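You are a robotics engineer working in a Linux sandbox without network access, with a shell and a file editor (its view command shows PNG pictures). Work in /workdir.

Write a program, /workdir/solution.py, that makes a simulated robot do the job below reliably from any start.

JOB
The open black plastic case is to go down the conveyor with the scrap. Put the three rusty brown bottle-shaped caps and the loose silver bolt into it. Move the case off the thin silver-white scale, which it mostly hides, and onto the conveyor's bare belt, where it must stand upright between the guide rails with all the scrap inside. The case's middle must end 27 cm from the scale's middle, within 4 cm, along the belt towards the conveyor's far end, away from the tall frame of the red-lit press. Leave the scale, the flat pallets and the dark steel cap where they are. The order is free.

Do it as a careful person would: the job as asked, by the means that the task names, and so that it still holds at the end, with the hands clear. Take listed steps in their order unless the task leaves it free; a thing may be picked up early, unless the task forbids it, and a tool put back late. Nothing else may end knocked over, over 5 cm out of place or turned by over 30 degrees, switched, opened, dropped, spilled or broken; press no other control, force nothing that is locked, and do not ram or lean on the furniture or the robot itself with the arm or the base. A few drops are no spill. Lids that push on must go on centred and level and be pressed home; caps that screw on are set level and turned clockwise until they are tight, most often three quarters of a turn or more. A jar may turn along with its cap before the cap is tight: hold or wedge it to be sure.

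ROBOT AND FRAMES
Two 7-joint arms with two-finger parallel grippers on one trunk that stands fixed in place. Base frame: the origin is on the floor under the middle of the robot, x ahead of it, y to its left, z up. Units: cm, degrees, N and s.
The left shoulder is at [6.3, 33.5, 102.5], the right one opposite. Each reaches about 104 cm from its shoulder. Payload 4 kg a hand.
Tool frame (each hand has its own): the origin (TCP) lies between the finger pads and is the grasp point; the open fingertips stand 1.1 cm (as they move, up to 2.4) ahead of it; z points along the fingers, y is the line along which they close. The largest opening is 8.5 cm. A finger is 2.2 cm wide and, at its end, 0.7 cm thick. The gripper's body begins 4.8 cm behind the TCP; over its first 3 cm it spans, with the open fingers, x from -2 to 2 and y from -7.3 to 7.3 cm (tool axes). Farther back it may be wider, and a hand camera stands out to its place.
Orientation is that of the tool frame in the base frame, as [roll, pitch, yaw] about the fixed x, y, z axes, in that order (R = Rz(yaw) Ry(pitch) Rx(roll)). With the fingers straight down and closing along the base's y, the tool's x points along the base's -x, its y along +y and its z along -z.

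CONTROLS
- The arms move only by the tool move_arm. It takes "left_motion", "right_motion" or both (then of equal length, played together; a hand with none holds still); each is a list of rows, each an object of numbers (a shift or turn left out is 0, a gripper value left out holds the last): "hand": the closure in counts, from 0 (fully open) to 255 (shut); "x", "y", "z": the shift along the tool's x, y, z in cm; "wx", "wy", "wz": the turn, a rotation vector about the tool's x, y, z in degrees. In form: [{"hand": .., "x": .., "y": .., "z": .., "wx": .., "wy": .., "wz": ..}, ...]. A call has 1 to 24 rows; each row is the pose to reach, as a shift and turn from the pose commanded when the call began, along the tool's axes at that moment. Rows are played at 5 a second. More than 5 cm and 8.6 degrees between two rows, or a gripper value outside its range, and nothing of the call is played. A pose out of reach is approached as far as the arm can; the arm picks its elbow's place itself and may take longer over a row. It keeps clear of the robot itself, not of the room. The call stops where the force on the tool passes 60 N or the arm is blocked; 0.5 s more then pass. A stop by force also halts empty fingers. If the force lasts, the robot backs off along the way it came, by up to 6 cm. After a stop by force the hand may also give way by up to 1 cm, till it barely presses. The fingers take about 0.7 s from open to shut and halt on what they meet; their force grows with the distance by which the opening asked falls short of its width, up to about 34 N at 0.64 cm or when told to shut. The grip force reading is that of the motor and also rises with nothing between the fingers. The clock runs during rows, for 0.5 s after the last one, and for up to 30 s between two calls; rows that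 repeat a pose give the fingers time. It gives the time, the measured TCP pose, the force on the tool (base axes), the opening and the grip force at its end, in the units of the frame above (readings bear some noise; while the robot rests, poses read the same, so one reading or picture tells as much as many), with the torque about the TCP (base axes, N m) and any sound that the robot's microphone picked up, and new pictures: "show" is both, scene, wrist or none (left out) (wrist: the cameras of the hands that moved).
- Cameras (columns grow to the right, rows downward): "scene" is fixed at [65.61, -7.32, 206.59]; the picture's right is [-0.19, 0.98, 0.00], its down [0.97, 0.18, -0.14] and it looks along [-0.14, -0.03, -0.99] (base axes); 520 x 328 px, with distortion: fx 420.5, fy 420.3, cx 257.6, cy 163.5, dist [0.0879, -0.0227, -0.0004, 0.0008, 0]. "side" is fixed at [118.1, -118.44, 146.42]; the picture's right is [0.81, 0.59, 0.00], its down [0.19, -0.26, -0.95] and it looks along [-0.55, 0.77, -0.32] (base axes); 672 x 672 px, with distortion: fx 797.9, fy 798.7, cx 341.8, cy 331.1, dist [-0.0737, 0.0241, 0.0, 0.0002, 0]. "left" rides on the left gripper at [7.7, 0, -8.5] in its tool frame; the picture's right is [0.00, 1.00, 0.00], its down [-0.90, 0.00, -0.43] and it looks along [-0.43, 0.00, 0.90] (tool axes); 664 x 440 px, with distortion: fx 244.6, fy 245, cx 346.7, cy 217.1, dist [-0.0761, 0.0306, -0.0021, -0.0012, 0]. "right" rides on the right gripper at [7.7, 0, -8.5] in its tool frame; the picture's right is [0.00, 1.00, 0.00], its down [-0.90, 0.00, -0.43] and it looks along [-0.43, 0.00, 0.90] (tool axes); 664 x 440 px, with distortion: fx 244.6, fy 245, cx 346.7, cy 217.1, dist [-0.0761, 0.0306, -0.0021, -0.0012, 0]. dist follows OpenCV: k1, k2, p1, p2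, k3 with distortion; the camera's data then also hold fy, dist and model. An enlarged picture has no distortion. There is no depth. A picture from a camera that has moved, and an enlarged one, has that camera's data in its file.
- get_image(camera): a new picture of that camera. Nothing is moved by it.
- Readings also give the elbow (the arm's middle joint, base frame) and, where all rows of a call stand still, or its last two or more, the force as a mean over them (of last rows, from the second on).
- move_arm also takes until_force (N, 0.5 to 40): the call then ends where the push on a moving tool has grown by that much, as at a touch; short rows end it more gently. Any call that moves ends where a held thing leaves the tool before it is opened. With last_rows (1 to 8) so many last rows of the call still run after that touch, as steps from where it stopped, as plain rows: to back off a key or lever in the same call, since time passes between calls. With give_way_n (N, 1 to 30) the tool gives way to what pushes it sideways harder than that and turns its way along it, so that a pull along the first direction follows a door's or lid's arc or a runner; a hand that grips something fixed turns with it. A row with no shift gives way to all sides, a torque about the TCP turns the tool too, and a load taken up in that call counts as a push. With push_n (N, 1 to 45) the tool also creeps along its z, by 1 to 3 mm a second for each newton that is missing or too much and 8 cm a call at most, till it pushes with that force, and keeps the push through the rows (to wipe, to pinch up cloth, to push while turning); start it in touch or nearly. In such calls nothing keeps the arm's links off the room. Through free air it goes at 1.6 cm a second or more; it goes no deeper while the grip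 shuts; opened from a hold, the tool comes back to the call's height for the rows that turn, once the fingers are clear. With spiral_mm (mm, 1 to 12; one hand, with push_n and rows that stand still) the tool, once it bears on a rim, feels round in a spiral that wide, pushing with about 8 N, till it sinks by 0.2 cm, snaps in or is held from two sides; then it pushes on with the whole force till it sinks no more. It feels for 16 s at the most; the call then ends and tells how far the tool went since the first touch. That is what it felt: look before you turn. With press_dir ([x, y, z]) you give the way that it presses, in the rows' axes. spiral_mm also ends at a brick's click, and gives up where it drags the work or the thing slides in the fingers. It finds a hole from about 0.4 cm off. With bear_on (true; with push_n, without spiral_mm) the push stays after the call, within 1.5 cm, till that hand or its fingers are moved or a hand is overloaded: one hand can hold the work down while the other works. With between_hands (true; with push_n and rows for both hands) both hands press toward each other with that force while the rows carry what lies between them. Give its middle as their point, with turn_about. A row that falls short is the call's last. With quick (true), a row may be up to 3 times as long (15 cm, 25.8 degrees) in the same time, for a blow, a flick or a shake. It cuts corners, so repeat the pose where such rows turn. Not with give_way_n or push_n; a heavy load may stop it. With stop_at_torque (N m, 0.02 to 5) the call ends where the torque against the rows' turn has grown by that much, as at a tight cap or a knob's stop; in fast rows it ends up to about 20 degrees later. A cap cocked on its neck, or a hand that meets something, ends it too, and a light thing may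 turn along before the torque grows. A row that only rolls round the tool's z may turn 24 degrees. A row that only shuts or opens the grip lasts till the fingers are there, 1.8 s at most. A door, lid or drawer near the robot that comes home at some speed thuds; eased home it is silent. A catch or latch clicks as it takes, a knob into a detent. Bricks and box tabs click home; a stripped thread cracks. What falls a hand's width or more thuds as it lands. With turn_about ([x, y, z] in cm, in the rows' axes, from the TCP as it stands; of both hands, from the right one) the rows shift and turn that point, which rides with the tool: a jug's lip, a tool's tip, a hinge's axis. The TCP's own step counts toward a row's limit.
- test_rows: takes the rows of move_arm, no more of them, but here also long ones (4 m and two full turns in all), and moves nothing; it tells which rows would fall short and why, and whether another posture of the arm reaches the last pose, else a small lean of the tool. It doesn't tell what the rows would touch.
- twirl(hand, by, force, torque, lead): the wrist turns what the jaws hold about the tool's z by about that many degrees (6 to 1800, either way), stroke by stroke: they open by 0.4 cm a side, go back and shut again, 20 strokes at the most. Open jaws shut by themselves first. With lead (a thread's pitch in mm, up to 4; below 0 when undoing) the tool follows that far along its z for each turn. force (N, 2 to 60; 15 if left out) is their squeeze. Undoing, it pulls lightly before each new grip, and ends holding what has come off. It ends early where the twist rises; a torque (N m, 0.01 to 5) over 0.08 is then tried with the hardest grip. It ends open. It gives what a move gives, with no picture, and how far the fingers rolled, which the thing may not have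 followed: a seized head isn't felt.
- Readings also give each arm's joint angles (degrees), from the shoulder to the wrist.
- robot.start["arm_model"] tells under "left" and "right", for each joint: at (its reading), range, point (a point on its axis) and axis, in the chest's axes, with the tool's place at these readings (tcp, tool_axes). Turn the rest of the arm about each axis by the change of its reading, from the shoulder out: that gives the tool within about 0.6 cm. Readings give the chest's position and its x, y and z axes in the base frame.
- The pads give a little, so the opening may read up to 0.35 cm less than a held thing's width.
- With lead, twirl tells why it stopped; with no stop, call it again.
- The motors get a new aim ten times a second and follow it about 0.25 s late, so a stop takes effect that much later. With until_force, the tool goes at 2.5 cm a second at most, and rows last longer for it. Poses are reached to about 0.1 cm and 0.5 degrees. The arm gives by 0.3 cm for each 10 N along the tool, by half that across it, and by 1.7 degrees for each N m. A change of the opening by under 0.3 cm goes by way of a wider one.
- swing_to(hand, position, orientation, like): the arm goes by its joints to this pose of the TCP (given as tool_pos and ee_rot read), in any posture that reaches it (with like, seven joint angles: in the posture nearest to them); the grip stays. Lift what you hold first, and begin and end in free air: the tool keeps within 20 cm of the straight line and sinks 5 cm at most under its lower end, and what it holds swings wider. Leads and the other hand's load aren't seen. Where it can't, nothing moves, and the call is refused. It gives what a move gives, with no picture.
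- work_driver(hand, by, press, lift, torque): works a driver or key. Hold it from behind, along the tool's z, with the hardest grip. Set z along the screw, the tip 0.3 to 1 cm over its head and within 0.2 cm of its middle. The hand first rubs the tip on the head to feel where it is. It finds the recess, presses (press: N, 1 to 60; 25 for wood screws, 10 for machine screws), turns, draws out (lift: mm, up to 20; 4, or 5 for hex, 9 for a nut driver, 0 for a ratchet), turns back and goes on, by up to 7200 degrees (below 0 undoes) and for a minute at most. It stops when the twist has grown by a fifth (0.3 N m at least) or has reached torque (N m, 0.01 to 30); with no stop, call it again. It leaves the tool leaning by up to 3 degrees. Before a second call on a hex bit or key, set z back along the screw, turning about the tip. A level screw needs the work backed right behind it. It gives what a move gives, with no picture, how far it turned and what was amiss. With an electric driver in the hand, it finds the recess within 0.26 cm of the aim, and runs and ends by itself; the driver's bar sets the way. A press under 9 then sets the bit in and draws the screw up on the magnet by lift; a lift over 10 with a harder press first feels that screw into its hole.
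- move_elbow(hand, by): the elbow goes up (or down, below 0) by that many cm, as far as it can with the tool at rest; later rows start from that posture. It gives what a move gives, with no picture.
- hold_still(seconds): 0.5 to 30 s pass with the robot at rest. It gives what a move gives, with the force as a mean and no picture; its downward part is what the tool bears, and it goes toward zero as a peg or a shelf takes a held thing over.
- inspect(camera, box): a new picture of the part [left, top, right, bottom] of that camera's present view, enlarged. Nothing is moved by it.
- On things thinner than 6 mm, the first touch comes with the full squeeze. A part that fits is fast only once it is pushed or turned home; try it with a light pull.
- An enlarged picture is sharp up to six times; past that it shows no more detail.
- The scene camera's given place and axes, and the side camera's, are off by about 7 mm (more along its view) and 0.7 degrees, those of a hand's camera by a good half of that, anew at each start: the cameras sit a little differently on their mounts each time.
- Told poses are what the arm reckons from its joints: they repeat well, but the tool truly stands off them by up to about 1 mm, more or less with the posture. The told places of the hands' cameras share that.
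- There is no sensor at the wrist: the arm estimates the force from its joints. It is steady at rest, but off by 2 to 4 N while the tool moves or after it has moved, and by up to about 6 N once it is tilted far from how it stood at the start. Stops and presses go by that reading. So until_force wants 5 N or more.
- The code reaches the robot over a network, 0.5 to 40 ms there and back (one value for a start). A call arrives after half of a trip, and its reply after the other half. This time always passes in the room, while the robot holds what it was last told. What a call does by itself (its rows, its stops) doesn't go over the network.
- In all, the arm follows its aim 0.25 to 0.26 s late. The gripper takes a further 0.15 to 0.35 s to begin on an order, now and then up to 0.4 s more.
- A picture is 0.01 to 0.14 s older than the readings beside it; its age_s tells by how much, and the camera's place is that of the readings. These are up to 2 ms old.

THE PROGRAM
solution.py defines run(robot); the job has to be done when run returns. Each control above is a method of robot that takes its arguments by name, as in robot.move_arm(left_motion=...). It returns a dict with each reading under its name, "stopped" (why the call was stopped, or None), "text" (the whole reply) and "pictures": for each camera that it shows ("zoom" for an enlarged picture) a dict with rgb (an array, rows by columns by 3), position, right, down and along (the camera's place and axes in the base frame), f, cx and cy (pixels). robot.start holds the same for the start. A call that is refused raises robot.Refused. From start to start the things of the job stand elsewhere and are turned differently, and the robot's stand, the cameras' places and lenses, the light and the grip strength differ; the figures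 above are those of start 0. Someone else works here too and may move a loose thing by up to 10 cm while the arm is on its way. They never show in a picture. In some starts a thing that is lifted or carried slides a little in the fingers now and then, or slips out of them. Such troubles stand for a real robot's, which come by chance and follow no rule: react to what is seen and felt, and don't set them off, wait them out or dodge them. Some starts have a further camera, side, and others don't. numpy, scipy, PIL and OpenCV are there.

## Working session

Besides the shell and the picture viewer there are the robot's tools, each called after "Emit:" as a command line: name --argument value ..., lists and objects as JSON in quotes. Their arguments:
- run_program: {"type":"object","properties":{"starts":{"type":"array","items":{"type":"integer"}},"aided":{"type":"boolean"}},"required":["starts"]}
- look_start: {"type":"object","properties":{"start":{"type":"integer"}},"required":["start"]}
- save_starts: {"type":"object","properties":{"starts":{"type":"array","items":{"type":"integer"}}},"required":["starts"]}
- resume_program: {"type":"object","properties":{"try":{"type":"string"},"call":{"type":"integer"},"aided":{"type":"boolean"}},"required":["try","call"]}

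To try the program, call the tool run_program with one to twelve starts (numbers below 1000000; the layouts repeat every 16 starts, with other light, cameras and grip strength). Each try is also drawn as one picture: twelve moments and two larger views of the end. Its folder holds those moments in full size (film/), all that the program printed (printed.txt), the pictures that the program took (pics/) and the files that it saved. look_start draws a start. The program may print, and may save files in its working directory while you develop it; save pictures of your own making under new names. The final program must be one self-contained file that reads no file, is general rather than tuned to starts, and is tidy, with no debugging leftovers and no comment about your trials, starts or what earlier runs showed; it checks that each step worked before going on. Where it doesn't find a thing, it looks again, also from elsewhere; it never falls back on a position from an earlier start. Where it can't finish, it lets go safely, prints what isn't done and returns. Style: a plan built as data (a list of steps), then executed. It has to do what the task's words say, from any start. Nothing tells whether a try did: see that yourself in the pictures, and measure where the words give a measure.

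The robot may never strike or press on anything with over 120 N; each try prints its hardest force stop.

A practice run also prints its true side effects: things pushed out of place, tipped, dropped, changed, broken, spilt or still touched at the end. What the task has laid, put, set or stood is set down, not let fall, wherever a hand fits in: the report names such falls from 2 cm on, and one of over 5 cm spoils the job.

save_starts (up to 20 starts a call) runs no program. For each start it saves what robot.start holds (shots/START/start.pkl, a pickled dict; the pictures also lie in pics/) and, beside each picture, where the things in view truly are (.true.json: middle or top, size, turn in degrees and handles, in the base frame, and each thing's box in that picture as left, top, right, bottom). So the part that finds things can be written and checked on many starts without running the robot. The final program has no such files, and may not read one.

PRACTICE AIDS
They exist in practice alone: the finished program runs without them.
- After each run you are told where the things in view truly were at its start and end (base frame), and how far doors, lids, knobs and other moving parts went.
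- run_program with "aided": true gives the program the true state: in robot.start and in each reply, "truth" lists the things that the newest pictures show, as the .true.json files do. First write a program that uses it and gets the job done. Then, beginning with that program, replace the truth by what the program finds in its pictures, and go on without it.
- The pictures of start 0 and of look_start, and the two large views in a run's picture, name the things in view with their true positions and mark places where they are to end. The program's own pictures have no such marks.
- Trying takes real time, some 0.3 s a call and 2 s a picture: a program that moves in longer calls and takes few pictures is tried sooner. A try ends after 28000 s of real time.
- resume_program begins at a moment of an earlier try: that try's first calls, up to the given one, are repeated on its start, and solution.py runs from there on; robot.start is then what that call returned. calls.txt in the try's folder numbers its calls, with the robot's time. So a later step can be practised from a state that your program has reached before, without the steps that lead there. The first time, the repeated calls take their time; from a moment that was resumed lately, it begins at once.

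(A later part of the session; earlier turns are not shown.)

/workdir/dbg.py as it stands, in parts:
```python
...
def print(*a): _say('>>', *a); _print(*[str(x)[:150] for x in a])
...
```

```bash
cd /workdir && md5sum solution.py && wc -l solution.py && df -h . | tail -1 && ls runs | tail -5
```

```text
9c1e225164f0b54b6a1cff00138ba63b  solution.py
1590 solution.py
/dev/vda        252G  5.0G   77G   7% /
030_start90006
030_start90007
030_start90008
030_start90009
030_start90010
```

Emit:
run_program --starts '[90011,90012,90013,90014,123456,123457,123458,123459,123460,123461,123462,123463]'

```text
start 90011: the program ran to its end; ended at 332 s after 143 calls; force stops 0; side effects: none; picture: runs/031_start90011/film.png
truly, at the start (base frame, cm): rusty cap middle [59.7, -45.9, 87.4], turned -90.0 degrees; left reject bin middle [67.8, -24.9, 92.1], turned 0.0 degrees; rusty cap middle [59.5, 34.8, 89.4], turned 53.0 degrees; rusty cap middle [55.6, 14.3, 87.4], turned -19.0 degrees; bolt middle [74.1, 10.1, 84.4], turned 88.0 degrees; side conveyor middle [56.9, -1.3, 45.2], turned 0.0 degrees
truly, at the end (base frame, cm): rusty cap middle [71.8, 6.5, 87.8], turned 12.0 degrees; left reject bin middle [67.0, 4.3, 90.2], turned 1.0 degrees; rusty cap middle [65.2, 6.9, 87.8], turned 9.0 degrees; rusty cap middle [65.2, 2.1, 87.8], turned -72.0 degrees; bolt middle [66.2, 11.9, 84.4], turned -177.0 degrees; side conveyor middle [56.9, -1.3, 45.2], turned 0.0 degrees; stock steel cap middle [60.7, 56.0, 89.4], turned 0.0 degrees; conveyor pallet middle [66.2, 55.5, 86.2], turned 1.0 degrees; conveyor pallet middle [68.6, -56.2, 86.2], turned 1.0 degrees; conveyor pallet middle [66.6, 36.9, 86.2], turned 1.0 degrees; conveyor pallet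 middle [65.9, 74.2, 86.2], turned 1.0 degrees; conveyor pallet middle [69.0, -74.9, 86.2], turned 1.0 degrees; parts scale middle [67.8, -22.0, 84.4], turned 180.0 degrees
truly, parts that move: parts scale tare button slides from 0 (shut) to 2 (open) mm: 1.9 at the start, -0 to 2 on the way, -0 at the end
Looking again: the bolt slipped from the fingers
Done: the case stands at its goal with all the scrap in it.

start 90012: the program ran to its end; ended at 309 s after 132 calls; force stops 0; side effects: none; picture: runs/031_start90012/film.png
truly, at the start (base frame, cm): rusty cap middle [57.9, -35.9, 87.4], turned 82.0 degrees; left reject bin middle [68.4, -19.9, 92.1], turned 0.0 degrees; rusty cap middle [59.3, 41.9, 89.4], turned 123.0 degrees; rusty cap middle [68.2, 23.7, 87.4], turned 5.0 degrees; bolt middle [66.3, 11.4, 84.4], turned -176.0 degrees; side conveyor middle [56.9, 3.7, 45.2], turned 0.0 degrees
truly, at the end (base frame, cm): rusty cap middle [72.0, 9.5, 87.8], turned -97.0 degrees; left reject bin middle [66.8, 9.5, 90.2], turned 1.0 degrees; rusty cap middle [64.9, 7.4, 87.8], turned 65.0 degrees; rusty cap middle [66.4, 17.0, 87.8], turned 29.0 degrees; bolt middle [62.6, 14.4, 84.8], turned -60.0 degrees; side conveyor middle [56.9, 3.7, 45.2], turned 0.0 degrees; stock steel cap middle [61.4, 61.0, 89.4], turned 0.0 degrees; conveyor pallet middle [67.3, 41.9, 86.2], turned 1.0 degrees; conveyor pallet middle [69.3, -51.2, 86.2], turned 1.0 degrees; conveyor pallet middle [66.9, 60.5, 86.2], turned 1.0 degrees; conveyor pallet middle [69.7, -69.9, 86.2], turned 1.0 degrees; conveyor pallet middle [66.5, 79.2, 86.2], turned 1.0 degrees
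truly, parts that move: parts scale tare button slides from 0 (shut) to 2 (open) mm: 1.9 at the start, -0 to 2 on the way, -0 at the end
Done: the case stands at its goal with all the scrap in it.

start 90013: the program ran to its end; ended at 306 s after 141 calls; force stops 0; side effects: none; picture: runs/031_start90013/film.png
truly, at the start (base frame, cm): rusty cap middle [60.5, -50.4, 87.4], turned 167.0 degrees; left reject bin middle [65.5, -31.9, 92.1], turned 0.0 degrees; rusty cap middle [68.9, 33.6, 89.4], turned -61.0 degrees; rusty cap middle [57.9, -3.9, 87.4], turned 95.0 degrees; bolt middle [73.4, -3.0, 84.4], turned 100.0 degrees; side conveyor middle [56.9, -11.3, 45.2], turned 0.0 degrees
truly, at the end (base frame, cm): rusty cap middle [69.4, -6.4, 87.8], turned -141.0 degrees; left reject bin middle [65.2, -2.4, 90.2], turned 1.0 degrees; rusty cap middle [68.4, 2.6, 87.8], turned -77.0 degrees; rusty cap middle [62.3, -4.6, 87.8], turned 95.0 degrees; bolt middle [62.0, 4.7, 84.8], turned 133.0 degrees; side conveyor middle [56.9, -11.3, 45.2], turned 0.0 degrees; stock steel cap middle [58.5, 49.1, 89.4], turned 0.0 degrees; conveyor pallet middle [64.0, 48.6, 86.2], turned 1.0 degrees; conveyor pallet middle [66.3, -63.2, 86.2], turned 1.0 degrees; conveyor pallet middle [63.6, 67.2, 86.2], turned 1.0 degrees; conveyor pallet middle [64.4, 29.9, 86.2], turned 1.0 degrees; parts scale middle [65.5, -29.0, 84.4], turned 180.0 degrees; parts scale tare button middle [60.0, -20.4, 85.4], slid to -0.0 (shut 0.0, open 0.2)
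truly, parts that move: parts scale tare button slides from 0 (shut) to 2 (open) mm: 1.9 at the start, -0 to 2 on the way, -0 at the end
Looking again: the cap slipped from the fingers
Done: the case stands at its goal with all the scrap in it.

start 90014: the program ran to its end; ended at 281 s after 122 calls; force stops 0; side effects: none; picture: runs/031_start90014/film.png
truly, at the start (base frame, cm): rusty cap middle [69.4, -45.4, 87.4], turned -91.0 degrees; left reject bin middle [65.5, -29.4, 92.1], turned 0.0 degrees; rusty cap middle [71.8, 32.4, 89.4], turned 64.0 degrees; rusty cap middle [57.6, -2.3, 87.4], turned -162.0 degrees; bolt middle [61.2, -7.3, 84.4], turned 10.0 degrees; side conveyor middle [56.9, -1.3, 45.2], turned 0.0 degrees; parts scale middle [65.5, -26.5, 84.4], turned 180.0 degrees
truly, at the end (base frame, cm): rusty cap middle [68.3, -3.1, 87.8], turned -76.0 degrees; left reject bin middle [65.1, 0.0, 90.2], turned 1.0 degrees; rusty cap middle [67.1, 2.8, 87.8], turned 3.0 degrees; rusty cap middle [61.0, 5.8, 87.8], turned -162.0 degrees; bolt middle [62.4, -3.1, 84.8], turned 46.0 degrees; side conveyor middle [56.9, -1.3, 45.2], turned 0.0 degrees; stock steel cap middle [58.5, 51.6, 89.4], turned 0.0 degrees; conveyor pallet middle [64.0, 51.1, 86.2], turned 1.0 degrees; conveyor pallet middle [66.3, -60.7, 86.2], turned 1.0 degrees; conveyor pallet middle [64.4, 32.4, 86.2], turned 1.0 degrees; conveyor pallet middle [63.6, 69.7, 86.2], turned 1.0 degrees; parts scale middle [65.5, -26.5, 84.4], turned 180.0 degrees; parts scale tare button middle [60.0, -17.9, 85.4], slid to -0.0 (shut 0.0, open 0.2); conveyor pallet middle [66.7, -79.3, 86.2], turned 1.0 degrees
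truly, parts that move: parts scale tare button slides from 0 (shut) to 2 (open) mm: 1.9 at the start, -0 to 2 on the way, -0 at the end
Done: the case stands at its goal with all the scrap in it.

start 123456: the program ran to its end; ended at 326 s after 148 calls; force stops 0; side effects: none; picture: runs/031_start123456/film.png
truly, at the start (base frame, cm): rusty cap middle [59.9, -37.0, 87.4], turned -58.0 degrees; left reject bin middle [68.3, -19.9, 92.1], turned 0.0 degrees; rusty cap middle [62.8, 40.3, 89.4], turned 75.0 degrees; rusty cap middle [68.8, 24.5, 87.4], turned -128.0 degrees; bolt middle [59.4, 31.9, 84.4], turned 164.0 degrees; side conveyor middle [56.9, 3.7, 45.2], turned 0.0 degrees
truly, at the end (base frame, cm): rusty cap middle [72.5, 14.4, 87.8], turned 52.0 degrees; left reject bin middle [66.8, 9.3, 90.2], turned 1.0 degrees; rusty cap middle [70.8, 5.1, 87.8], turned 16.0 degrees; rusty cap middle [65.6, 16.3, 87.8], turned -39.0 degrees; bolt middle [63.8, 7.1, 84.8], turned 151.0 degrees; side conveyor middle [56.9, 3.7, 45.2], turned 0.0 degrees; stock steel cap middle [61.3, 61.0, 89.4], turned 0.0 degrees; conveyor pallet middle [67.2, 41.9, 86.2], turned 1.0 degrees; conveyor pallet middle [69.1, -51.2, 86.2], turned 1.0 degrees; conveyor pallet middle [66.8, 60.5, 86.2], turned 1.0 degrees; conveyor pallet middle [69.5, -69.9, 86.2], turned 1.0 degrees; conveyor pallet middle [66.4, 79.2, 86.2], turned 1.0 degrees
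truly, parts that move: parts scale tare button slides from 0 (shut) to 2 (open) mm: 1.9 at the start, -0 to 2 on the way, -0 at the end
Looking again: stopped in row 12 (right hand): the held thing left the tool; the commanded pose is now the measured one
Done: the case stands at its goal with all the scrap in it.

start 123457: the program ran to its end; ended at 288 s after 125 calls; force stops 0; side effects: none; picture: runs/031_start123457/film.png
truly, at the start (base frame, cm): rusty cap middle [62.9, -36.6, 87.4], turned -61.0 degrees; left reject bin middle [65.5, -20.3, 92.1], turned 0.0 degrees; rusty cap middle [60.6, 45.5, 89.4], turned 156.0 degrees; rusty cap middle [64.1, 26.1, 87.4], turned -177.0 degrees; bolt middle [60.0, 5.8, 84.4], turned -164.0 degrees; side conveyor middle [56.9, -1.3, 45.2], turned 0.0 degrees
truly, at the end (base frame, cm): rusty cap middle [63.9, 14.9, 87.8], turned -121.0 degrees; left reject bin middle [65.0, 9.0, 90.2], turned 1.0 degrees; rusty cap middle [72.0, 12.0, 87.8], turned 171.0 degrees; rusty cap middle [67.1, 3.8, 87.8], turned -177.0 degrees; bolt middle [62.1, 5.8, 84.8], turned -135.0 degrees; side conveyor middle [56.9, -1.3, 45.2], turned 0.0 degrees; stock steel cap middle [58.5, 60.7, 89.4], turned 0.0 degrees; conveyor pallet middle [66.3, -51.6, 86.2], turned 1.0 degrees; conveyor pallet middle [64.4, 41.6, 86.2], turned 1.0 degrees; conveyor pallet middle [64.0, 60.2, 86.2], turned 1.0 degrees; conveyor pallet middle [66.7, -70.2, 86.2], turned 1.0 degrees; conveyor pallet middle [63.6, 78.8, 86.2], turned 1.0 degrees
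truly, parts that move: parts scale tare button slides from 0 (shut) to 2 (open) mm: 1.9 at the start, -0 to 2 on the way, -0 at the end
Done: the case stands at its goal with all the scrap in it.

start 123458: the program ran to its end; ended at 291 s after 124 calls; force stops 0; side effects: none; picture: runs/031_start123458/film.png
truly, at the start (base frame, cm): rusty cap middle [57.9, -39.5, 87.4], turned -14.0 degrees; left reject bin middle [65.5, -21.8, 92.1], turned 0.0 degrees; rusty cap middle [72.8, 38.9, 89.4], turned 6.0 degrees; rusty cap middle [65.0, 14.0, 87.4], turned -171.0 degrees; bolt middle [59.4, 25.2, 84.4], turned 167.0 degrees; side conveyor middle [56.9, -1.3, 45.2], turned 0.0 degrees
truly, at the end (base frame, cm): rusty cap middle [68.3, 7.6, 87.8], turned 16.0 degrees; left reject bin middle [65.1, 7.5, 90.2], turned 1.0 degrees; rusty cap middle [72.1, 10.6, 87.8], turned 6.0 degrees; rusty cap middle [64.5, 3.2, 87.8], turned 114.0 degrees; bolt middle [63.2, 14.4, 84.8], turned -133.0 degrees; side conveyor middle [56.9, -1.3, 45.2], turned 0.0 degrees; stock steel cap middle [58.5, 59.1, 89.4], turned 0.0 degrees; conveyor pallet middle [66.3, -53.1, 86.2], turned 1.0 degrees; conveyor pallet middle [64.4, 40.0, 86.2], turned 1.0 degrees; conveyor pallet middle [64.0, 58.6, 86.2], turned 1.0 degrees; conveyor pallet middle [66.7, -71.8, 86.2], turned 1.0 degrees; conveyor pallet middle [63.6, 77.3, 86.2], turned 1.0 degrees; parts scale middle [65.5, -18.9, 84.4], turned 180.0 degrees
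truly, parts that move: parts scale tare button slides from 0 (shut) to 2 (open) mm: 1.9 at the start, -0 to 2 on the way, -0 at the end
Done: the case stands at its goal with all the scrap in it.

start 123459: the program ran to its end; ended at 509 s after 224 calls; force stops 0; side effects: none; picture: runs/031_start123459/film.png
truly, at the start (base frame, cm): rusty cap middle [58.6, -35.8, 87.4], turned -162.0 degrees; left reject bin middle [65.5, -16.4, 92.1], turned 0.0 degrees; rusty cap middle [72.5, 46.5, 89.4], turned -105.0 degrees; rusty cap middle [74.3, 13.2, 87.4], turned 42.0 degrees; bolt middle [53.6, -2.1, 84.4], turned -92.0 degrees; side conveyor middle [56.9, 3.7, 45.2], turned 0.0 degrees
truly, at the end (base frame, cm): rusty cap middle [71.3, 12.9, 87.8], turned -25.0 degrees; left reject bin middle [65.2, 12.9, 90.2], turned 1.0 degrees; rusty cap middle [67.1, 16.0, 87.8], turned -160.0 degrees; rusty cap middle [62.0, 19.8, 87.8], turned 117.0 degrees; bolt middle [62.6, 9.5, 84.6], turned 41.0 degrees; side conveyor middle [56.9, 3.7, 45.2], turned 0.0 degrees; stock steel cap middle [58.5, 64.5, 89.4], turned 0.0 degrees; conveyor pallet middle [64.4, 45.4, 86.2], turned 1.0 degrees; conveyor pallet middle [66.3, -47.7, 86.2], turned 1.0 degrees; conveyor pallet middle [64.0, 64.0, 86.2], turned 1.0 degrees; conveyor pallet middle [66.7, -66.4, 86.2], turned 1.0 degrees
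truly, parts that move: parts scale tare button slides from 0 (shut) to 2 (open) mm: 1.9 at the start, -0 to 2 on the way, -0 at the end
Looking again: stopped in row 4 (left hand): the held thing left the tool; the commanded pose is now the measured one
Looking again: the fingers didn't get hold of the bolt
Looking again: the bolt slipped from the fingers
Looking again: the fingers didn't get hold of the bolt
Done: the case stands at its goal with all the scrap in it.

start 123460: the program ran to its end; ended at 333 s after 145 calls; force stops 0; side effects: none; picture: runs/031_start123460/film.png
truly, at the start (base frame, cm): rusty cap middle [72.7, -40.9, 87.4], turned 42.0 degrees; left reject bin middle [65.5, -22.6, 92.1], turned 0.0 degrees; rusty cap middle [66.0, 35.0, 89.4], turned 10.0 degrees; rusty cap middle [68.6, -3.4, 87.4], turned 81.0 degrees; bolt middle [67.1, 9.9, 84.4], turned 128.0 degrees; side conveyor middle [56.9, -1.3, 45.2], turned 0.0 degrees; parts scale middle [65.5, -19.7, 84.4], turned 180.0 degrees
truly, at the end (base frame, cm): rusty cap middle [70.0, 10.8, 87.8], turned 45.0 degrees; left reject bin middle [64.9, 6.7, 90.2], turned 1.0 degrees; rusty cap middle [69.1, 2.6, 87.8], turned 12.0 degrees; rusty cap middle [62.9, 4.6, 87.8], turned 64.0 degrees; bolt middle [61.6, 13.7, 84.8], turned 134.0 degrees; side conveyor middle [56.9, -1.3, 45.2], turned 0.0 degrees; stock steel cap middle [58.5, 58.3, 89.4], turned 0.0 degrees; conveyor pallet middle [66.3, -53.9, 86.2], turned 1.0 degrees; conveyor pallet middle [64.0, 57.8, 86.2], turned 1.0 degrees; conveyor pallet middle [64.4, 39.2, 86.2], turned 1.0 degrees; conveyor pallet middle [66.7, -72.6, 86.2], turned 1.0 degrees; conveyor pallet middle [63.6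, 76.5, 86.2], turned 1.0 degrees; parts scale middle [65.5, -19.7, 84.4], turned 180.0 degrees
truly, parts that move: parts scale tare button slides from 0 (shut) to 2 (open) mm: 1.9 at the start, -0 to 2 on the way, -0 at the end
Looking again: the fingers didn't get hold of the bolt
Done: the case stands at its goal with all the scrap in it.

start 123461: the program ran to its end; ended at 279 s after 123 calls; force stops 0; side effects: none; picture: runs/031_start123461/film.png
truly, at the start (base frame, cm): rusty cap middle [57.9, -50.5, 87.4], turned -131.0 degrees; left reject bin middle [65.5, -33.3, 92.1], turned 0.0 degrees; rusty cap middle [57.4, 26.8, 89.4], turned -78.0 degrees; rusty cap middle [69.4, 2.9, 87.4], turned -96.0 degrees; bolt middle [56.0, -6.5, 84.4], turned 147.0 degrees; side conveyor middle [56.9, -6.3, 45.2], turned 0.0 degrees
truly, at the end (base frame, cm): rusty cap middle [69.1, 2.1, 87.8], turned -101.0 degrees; left reject bin middle [65.1, -4.0, 90.2], turned 1.0 degrees; rusty cap middle [63.2, -3.2, 87.8], turned -153.0 degrees; rusty cap middle [64.3, -8.2, 87.8], turned -155.0 degrees; bolt middle [60.8, 2.0, 84.8], turned 135.0 degrees; side conveyor middle [56.9, -6.3, 45.2], turned 0.0 degrees; stock steel cap middle [58.5, 47.7, 89.4], turned 0.0 degrees; conveyor pallet middle [64.0, 47.2, 86.2], turned 1.0 degrees; conveyor pallet middle [63.6, 65.8, 86.2], turned 1.0 degrees; conveyor pallet middle [66.3, -64.6, 86.2], turned 1.0 degrees; parts scale middle [65.5, -30.4, 84.4], turned 180.0 degrees; conveyor pallet middle [64.4, 28.5, 86.2], turned 1.0 degrees; parts scale tare button middle [60.0, -21.8, 85.4], slid to -0.0 (shut 0.0, open 0.2)
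truly, parts that move: parts scale tare button slides from 0 (shut) to 2 (open) mm: 1.9 at the start, -0 to 2 on the way, -0 at the end
Done: the case stands at its goal with all the scrap in it.

start 123462: the program ran to its end; ended at 288 s after 121 calls; force stops 0; side effects: none; picture: runs/031_start123462/film.png
truly, at the start (base frame, cm): rusty cap middle [76.0, -42.3, 87.4], turned 29.0 degrees; left reject bin middle [70.5, -23.3, 92.1], turned 0.0 degrees; rusty cap middle [70.0, 34.2, 89.4], turned 176.0 degrees; rusty cap middle [77.7, 22.4, 87.4], turned -102.0 degrees; bolt middle [62.0, 7.1, 84.4], turned 77.0 degrees; side conveyor middle [61.9, -1.3, 45.2], turned 0.0 degrees
truly, at the end (base frame, cm): rusty cap middle [75.1, 6.2, 87.8], turned 119.0 degrees; left reject bin middle [69.9, 5.9, 90.2], turned 1.0 degrees; rusty cap middle [67.8, 4.8, 87.8], turned -170.0 degrees; rusty cap middle [69.1, -0.1, 87.8], turned -115.0 degrees; bolt middle [68.0, 13.1, 84.8], turned 48.0 degrees; side conveyor middle [61.9, -1.3, 45.2], turned 0.0 degrees; stock steel cap middle [63.5, 57.7, 89.4], turned 0.0 degrees; conveyor pallet middle [69.0, 57.2, 86.2], turned 1.0 degrees; conveyor pallet middle [69.4, 38.6, 86.2], turned 1.0 degrees; conveyor pallet middle [71.3, -54.6, 86.2], turned 1.0 degrees; conveyor pallet middle [71.7, -73.2, 86.2], turned 1.0 degrees; conveyor pallet middle [68.6, 75.8, 86.2], turned 1.0 degrees; parts scale middle [70.5, -20.4, 84.4], turned 180.0 degrees
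truly, parts that move: parts scale tare button slides from 0 (shut) to 2 (open) mm: 1.9 at the start, -0 to 2 on the way, -0 at the end
Done: the case stands at its goal with all the scrap in it.

start 123463: the program ran to its end; ended at 290 s after 124 calls; force stops 0; side effects: none; picture: runs/031_start123463/film.png
truly, at the start (base frame, cm): rusty cap middle [58.6, -50.4, 87.4], turned -75.0 degrees; left reject bin middle [65.5, -31.0, 92.1], turned 0.0 degrees; rusty cap middle [72.4, 30.8, 89.4], turned -46.0 degrees; rusty cap middle [72.9, -11.1, 87.4], turned 56.0 degrees; bolt middle [59.5, 16.8, 84.4], turned -68.0 degrees; side conveyor middle [56.9, -11.3, 45.2], turned 0.0 degrees
truly, at the end (base frame, cm): rusty cap middle [69.1, 4.4, 87.8], turned -45.0 degrees; left reject bin middle [65.1, -1.8, 90.2], turned 1.0 degrees; rusty cap middle [63.2, -1.0, 87.8], turned -175.0 degrees; rusty cap middle [64.4, -5.9, 87.8], turned 41.0 degrees; bolt middle [62.3, 4.8, 84.8], turned -45.0 degrees; side conveyor middle [56.9, -11.3, 45.2], turned 0.0 degrees; stock steel cap middle [58.5, 49.9, 89.4], turned 0.0 degrees; conveyor pallet middle [64.0, 49.4, 86.2], turned 1.0 degrees; conveyor pallet middle [66.3, -62.3, 86.2], turned 1.0 degrees; conveyor pallet middle [64.4, 30.8, 86.2], turned 1.0 degrees; conveyor pallet middle [63.6, 68.1, 86.2], turned 1.0 degrees; parts scale middle [65.5, -28.1, 84.4], turned 180.0 degrees; parts scale tare button middle [60.0, -19.5, 85.4], slid to -0.0 (shut 0.0, open 0.2)
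truly, parts that move: parts scale tare button slides from 0 (shut) to 2 (open) mm: 1.9 at the start, -0 to 2 on the way, -0 at the end
Done: the case stands at its goal with all the scrap in it.
```

View /workdir/runs/031_start90011/film.png

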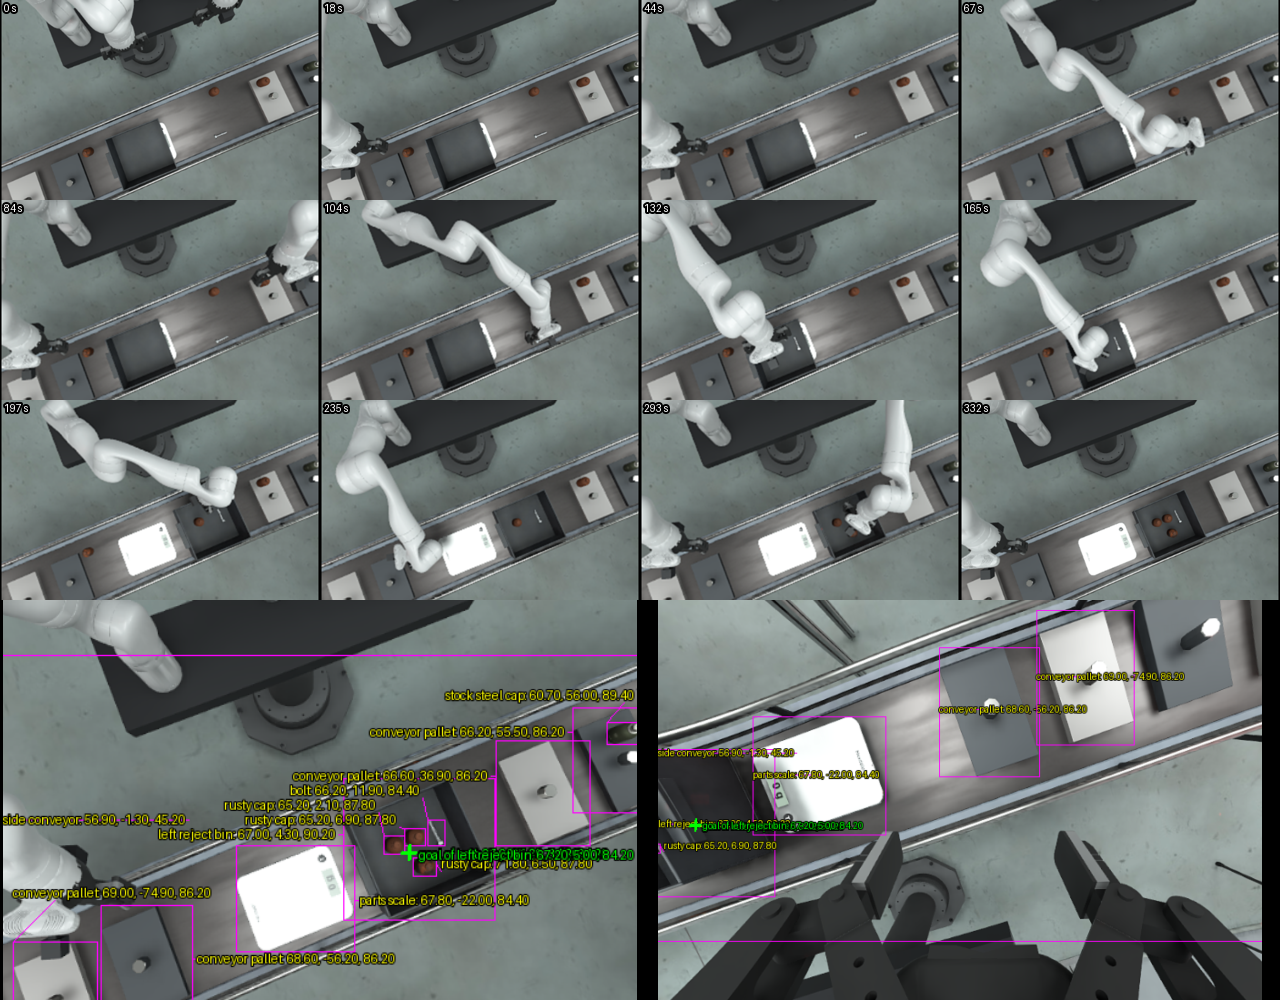

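View /workdir/runs/031_start123459/film.png

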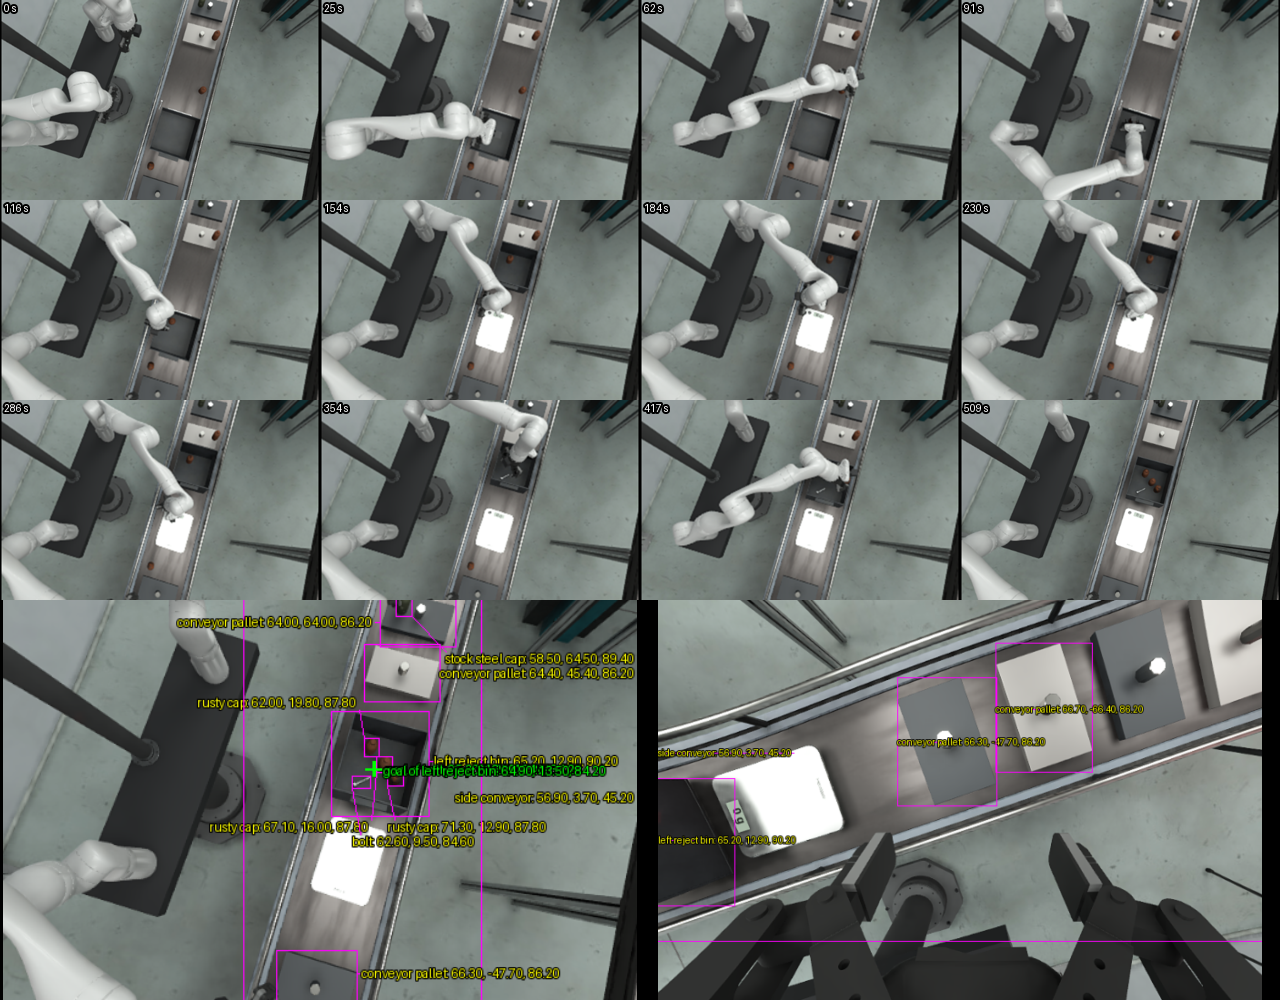

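```bash
cd /workdir/runs && ls 031_start90011 031_start90011/film && ls 031_start90011/pics | grep png | tail -20 && cat 031_start90011/printed.txt; ls 031_start123459/pics | grep png | tail -12; tail -40 031_start90011/calls.txt | cut -c1-200
```

```text
031_start90011:
calls.txt
film
film.png
pics
printed.txt
solution.py

031_start90011/film:
00_0s.png
01_18s.png
02_44s.png
03_67s.png
04_84s.png
05_104s.png
06_132s.png
07_165s.png
08_197s.png
09_235s.png
10_293s.png
11_332s.png
074_right.png
076_right.png
080_right.png
087_right.png
098_right.png
100_right.png
103_right.png
117_left.png
121_right.png
124_right.png
131_right.png
141_right.png
144_left.png
148_left.png
153_left.png
164_left.png
166_left.png
169_right.png
172_left.png
176_right.png
Looking again: the bolt slipped from the fingers
Done: the case stands at its goal with all the scrap in it.
209_right.png
216_right.png
224_right.png
228_left.png
230_left.png
233_left.png
239_left.png
248_left.png
251_left.png
254_right.png
257_left.png
260_right.png
104 248.3 s move_arm
105 252.4 s move_arm
106 254.6 s move_arm
107 256.8 s move_arm
108 259.2 s move_arm
109 260.8 s move_arm
110 262.5 s move_arm
111 262.5 s get_image
112 268.2 s move_arm
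113 270.9 s move_arm
114 270.9 s get_image
115 273.1 s move_arm
116 277.0 s move_arm
117 277.0 s get_image
118 281.1 s move_arm
119 283.1 s move_arm
120 284.4 s move_arm
121 288.9 s move_arm
122 288.9 s get_image
123 293.1 s move_arm
124 297.2 s move_arm
125 299.7 s move_arm
126 300.6 s move_arm
127 302.8 s move_arm
128 305.1 s move_arm
129 306.5 s move_arm
130 309.4 s move_arm
131 309.4 s get_image
132 310.6 s move_arm
133 310.7 s get_image
134 314.9 s move_arm
135 318.0 s move_arm
136 318.0 s get_image
137 321.2 s move_arm
138 323.9 s move_arm
139 323.9 s get_image
140 326.7 s move_arm
141 329.1 s move_arm
142 329.1 s get_image
143 331.7 s move_arm
```

```bash
cd /workdir && python3 - <<'E'
from PIL import Image
a=[Image.open(p).convert('RGB') for p in ['runs/031_start90011/pics/164_left.png','runs/031_start90011/pics/166_left.png','runs/031_start123459/pics/248_left.png','runs/031_start123459/pics/251_left.png']]
w,h=a[0].size
o=Image.new('RGB',(2*w,2*h))
for i,x in enumerate(a): o.paste(x.resize((w,h)),((i%2)*w,(i//2)*h))
o.save('/tmp/endcheck.png')
import numpy as np
D={90011:((67.8,-24.9),(67.0,4.3),[(71.8,6.5),(65.2,6.9),(65.2,2.1),(66.2,11.9)]),
90012:((68.4,-19.9),(66.8,9.5),[(72,9.5),(64.9,7.4),(66.4,17),(62.6,14.4)]),
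90013:((65.5,-31.9),(65.2,-2.4),[(69.4,-6.4),(68.4,2.6),(62.3,-4.6),(62,4.7)]),
90014:((65.5,-29.4),(65.1,0),[(68.3,-3.1),(67.1,2.8),(61,5.8),(62.4,-3.1)]),
123456:((68.3,-19.9),(66.8,9.3),[(72.5,14.4),(70.8,5.1),(65.6,16.3),(63.8,7.1)]),
123457:((65.5,-20.3),(65,9),[(63.9,14.9),(72,12),(67.1,3.8),(62.1,5.8)]),
123458:((65.5,-21.8),(65.1,7.5),[(68.3,7.6),(72.1,10.6),(64.5,3.2),(63.2,14.4)]),
123459:((65.5,-16.4),(65.2,12.9),[(71.3,12.9),(67.1,16),(62,19.8),(62.6,9.5)]),
123460:((65.5,-22.6),(64.9,6.7),[(70,10.8),(69.1,2.6),(62.9,4.6),(61.6,13.7)]),
123461:((65.5,-33.3),(65.1,-4),[(69.1,2.1),(63.2,-3.2),(64.3,-8.2),(60.8,2)]),
123462:((70.5,-23.3),(69.9,5.9),[(75.1,6.2),(67.8,4.8),(69.1,-.1),(68,13.1)]),
123463:((65.5,-31),(65.1,-1.8),[(69.1,4.4),(63.2,-1),(64.4,-5.9),(62.3,4.8)])}
for k,(s,e,P) in D.items():
    sc=np.array(s)+[0,2.9]
    print(k, round(float(np.linalg.norm(np.array(e)-sc)),1), np.abs(np.array(P)-e).max(0).round(1))
E
grep -nE "open\(|pickle|truth|imwrite|\.save\(|start ?[0-9]|trial|debug" solution.py | head; python3 -m pyflakes solution.py 2>/dev/null | head
```

```text
90011 26.3 [4.8 7.6]
90012 26.5 [5.2 7.5]
90013 26.6 [4.2 7.1]
90014 26.5 [4.1 5.8]
123456 26.3 [5.7 7. ]
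123457 26.4 [7.  5.9]
123458 26.4 [7.  6.9]
123459 26.4 [6.1 6.9]
123460 26.4 [5.1 7. ]
123461 26.4 [4.3 6.1]
123462 26.3 [5.2 7.2]
123463 26.3 [4.  6.6]
```

View /tmp/endcheck.png

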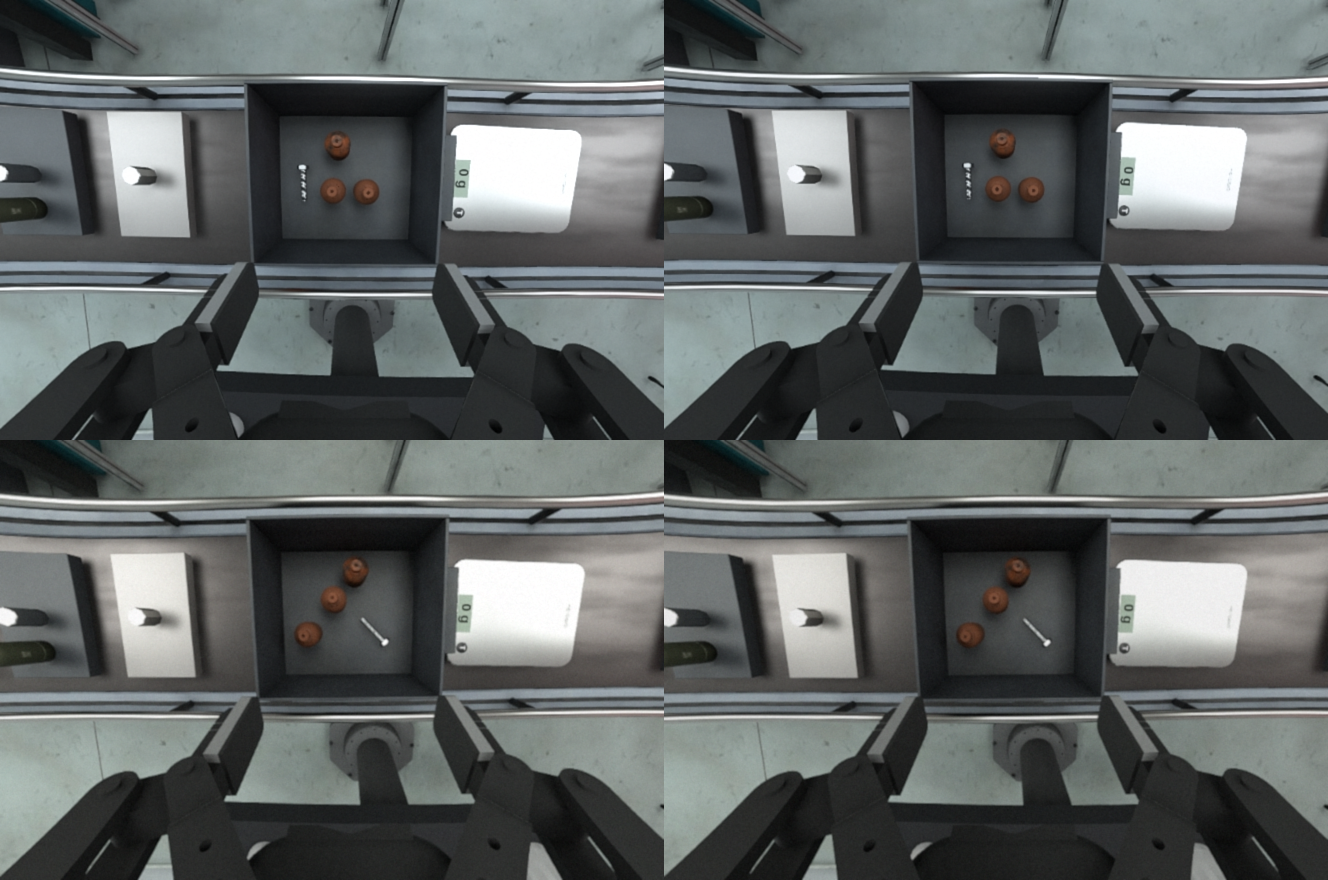

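```bash
cd /workdir && ls runs/031_start90011/pics | grep png | tr '\n' ' '; echo; sed -n 25,80p runs/031_start90011/calls.txt | cut -c1-160 | tr '\n' ';'; echo; grep -n "def \|^class " solution.py | sed -n 1,200p
```

```text
000_left.png 000_right.png 000_scene.png 000_side.png 003_left.png 006_right.png 007_scene.png 010_right.png 012_right.png 015_right.png 019_left.png 023_right.png 027_right.png 038_right.png 040_right.png 043_right.png 047_left.png 051_right.png 055_right.png 063_right.png 074_right.png 076_right.png 080_right.png 087_right.png 098_right.png 100_right.png 103_right.png 117_left.png 121_right.png 124_right.png 131_right.png 141_right.png 144_left.png 148_left.png 153_left.png 164_left.png 166_left.png 169_right.png 172_left.png 176_right.png 
25 66.8 s move_arm;26 68.5 s move_arm;27 72.1 s move_arm;28 72.1 s get_image;29 74.3 s move_arm;30 74.3 s get_image;31 77.5 s move_arm;32 77.6 s get_image;33 80.8 s move_arm;34 83.5 s move_arm;35 83.5 s get_image;36 90.6 s move_arm;37 94.5 s move_arm;38 94.6 s get_image;39 97.6 s move_arm;40 100.3 s move_arm;41 100.4 s get_image;42 104.4 s move_arm;43 106.4 s move_arm;44 107.8 s move_arm;45 110.8 s move_arm;46 113.5 s move_arm;47 113.5 s get_image;48 117.4 s move_arm;49 121.1 s move_arm;50 123.2 s move_arm;51 125.0 s move_arm;52 127.1 s move_arm;53 128.5 s move_arm;54 132.4 s move_arm;55 132.4 s get_image;56 136.2 s move_arm;57 136.2 s get_image;58 137.6 s move_arm;59 142.3 s move_arm;60 142.4 s get_image;61 146.4 s move_arm;62 148.4 s move_arm;63 149.8 s move_arm;64 153.0 s move_arm;65 156.2 s move_arm;66 156.2 s get_image;67 160.4 s move_arm;68 164.6 s move_arm;69 166.9 s move_arm;70 167.8 s move_arm;71 170.0 s move_arm;72 172.1 s move_arm;73 173.7 s move_arm;74 176.0 s move_arm;75 176.0 s get_image;76 178.9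 s move_arm;77 178.9 s get_image;78 182.9 s move_arm;79 183.0 s get_image;80 184.8 s move_arm;
44:class Setback(Exception):
50:def wrap(degrees, period=360.0):
54:def heading(vector):
58:def length(vectors):
62:def grid(*ranges):
67:def span(half, step):
72:class Place:
75:    def __init__(self, at, yaw=0.0, tilt=(0.0, 0.0)):
79:    def out(self, points):
82:    def into(self, points):
85:    def moved(self, x=0.0, y=0.0, yaw=0.0, z=0.0, about_y=0.0, about_x=0.0):
88:    def level_at(self, z):
94:def balanced(rgb):
102:class View:
105:    def __init__(self, picture):
117:    def corrected(self, error):
124:    def masked(self, keep):
129:    def paint(self, image, points, value):
135:    def pixels(self, points):
145:    def slant(self, point):
149:    def points(self, pixels, z):
157:def sample(image, pixels):
162:class Outline:
168:    def __init__(self, edges, piece):
181:    def drawn(self, view, place):
189:    def contrast(self, view, pixels, normals, gap):
197:    def evidence(self, view, place, shifts, gap=1.5, full=0.15):
203:    def scores(self, *where, **how):
206:    def clarity(self, view, place):
212:    def fit(self, setting, spread, reaches=(4, 2.5, 1.5)):
229:            def misses(parameters):
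240:def box_points(half, low, high):
246:def round_points(profile):
252:def prism_distance(sideways, z, low, high):
258:def outline_distance(local, half):
270:class Part:
277:    def at(self):
281:    def middle(self):
285:    def slack(self):
289:    def near(self, other):
294:    def followed(self, other, pose):
299:    def balls(self):
307:    def distance(self, points):
317:class World:
329:    def slabs(self):
333:    def in_case(self, point):
336:    def found_empty(self, point):
340:    def support(self, point):
347:    def without(self, part):
351:    def with_case_at(self, case):
357:    def case_distance(self, points):
364:    def rail_distance(self, points):
368:    def distance(self, points, above=BELT_Z, case=True):
373:        def near(place, reach):
387:def fingertip(opening):
392:def hand_balls(opening):
410:def paint_strip(view, image, middle, half, thickness, value):
416:def unhidden(view, world):
426:def surfaces(view, world):
451:def rectangle(half, z, brighter=0, corner=0.3):
479:def mount_error(pictures):
495:def peaks(outline, views, near, across, along, turns, step, apart=1.0):
506:def refined(outline, views, rough):
513:def locate(outline, views, near, across, along, turns=(0,), step=0.25, tries=3):
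519:def warmth(view):
525:def find_belt(view):
538:def refit_belt(views, belt, across):
545:def spot_case(view, belt):
555:def fit_case(view, near):
573:def find_pallets(views, world):
598:def rust(view):
603:def olive(view):
608:def blobs(mask):
616:def fit_cap(view, world, blob, shown, shapes, levels=None):
629:            def misses(pose):
644:def mouth_of(view, case):
651:def find_caps(views, world, colour=rust, shapes=RUSTY_SHAPES):
672:def find_stowed_caps(view, world):
690:def bolt_marks(yaw):
704:def odd_on_plain(grey, valid):
719:def odd_on_stripes(red, valid):
728:def best_streak(view, levels, level, area, half):
749:def bolt_sightings(views, world, near=None, half=(FRAME_HALF, 28)):
760:def find_bolt(views, world, *where):
768:def find_bolt_again(view, world, bolt):
777:def find_stowed_bolt(view, world):
790:def tool_axes(poses):
794:def as_pose(at, axes):
799:def raised(poses, by):
803:def at_least(pose, z):
807:def carried(poses, points):
812:class Arm:
813:    def __init__(self, robot, side):
822:    def pose(self):
827:    def opening(self):
831:    def holding(self):
834:    def strain(self, poses):
850:    def eased(self, poses):
861:    def route(self, corners, step):
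878:    def play(self, rows, **options):
885:    def follow(self, corners, step, **options):
899:    def move(self, *corners, step=4.0):
904:    def feel(self, pose, force=7.0, step=0.5):
915:    def grip(self, opening):
927:    def unfold(self):
937:    def picture(self):
940:    def calibrate(self):
946:    def view(self, held=None):
962:class Grip:
971:    def backed_off(self, by):
976:class Step:
983:def crowding(gaps, wanted):
988:def way_up(poses, slanting):
994:def approach_cost(world, poses, balls, level, slanting=False, wanted=1.5):
1005:def reach_cost(arm, poses):
1010:def ways_to_hold(part, yaw):
1033:def part_grips(world, arm, part):
1063:def as_held(part, grip):
1068:def held_balls(part, grip):
1073:def case_spots(world, wall=None):
1080:def belt_spots(world, near, reach):
1087:def best_release(world, part, grip, spots):
1116:def best_transfer(world, arms, part, spots):
1128:def carry_route(world, part, grip, start, end):
1146:def case_goal(world):
1153:def case_arrived(world):
1158:def case_poses(case, spot, pose):
1166:def best_case_grip(world, arms, spot):
1183:def in_the_way(case, part, spot):
1194:def relay(world, arms, part):
1208:def stowing(world, arms, part):
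1218:def schedule(world, arms, route):
1244:def make_plan(world, arms):
1257:class Job:
1258:    def __init__(self, robot):
1263:    def use(self, arm):
1269:    def travel(self, arm, pose):
1276:    def look_at(self, point, arms=None, pitch=17, height=41, held=None):
1293:    def look_along(self, start, offsets, pitch=17):
1299:    def get_ready(self):
1316:    def find_case(self, arms=None, held=None):
1328:    def look_into_case(self, arms=None, held=None):
1334:    def case_stayed(self, arm, held=None):
1345:    def get_bearings(self, views):
1356:    def survey(self):
1370:    def take_stock(self, views):
1385:    def missing(self):
1390:    def sight(self, view, part):
1408:    def reach_for(self, part, spots):
1433:    def pick_up(self, part, spots):
1447:    def lower_onto(self, part, grip, spots):
1451:        def check_hold():
1476:    def transfer(self, part, spots):
1487:    def stow(self, step):
1495:    def shift(self, step):
1500:    def check_way(self, spot):
1507:    def grip_case(self, spot):
1520:    def move_case(self, step):
1544:    def let_go(self):
1559:    def left_undone(self):
1568:def run(robot):
```

```bash
cd /workdir && grep -n "until_force\|until=" solution.py; ls src; cat build.sh
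```

```text
908:            if not self.follow([pose], step, until_force=force):
p1_head.py
p2_view.py
p3_world.py
p4_find.py
p5_parts.py
p6_arm.py
p7_plan.py
p8_job.py
cd /workdir; if [ "$1" = clean ]; then cat src/p*.py > solution.py; else cat src/p*.py dbg.py > solution.py; fi; python3 -c "import solution"
```

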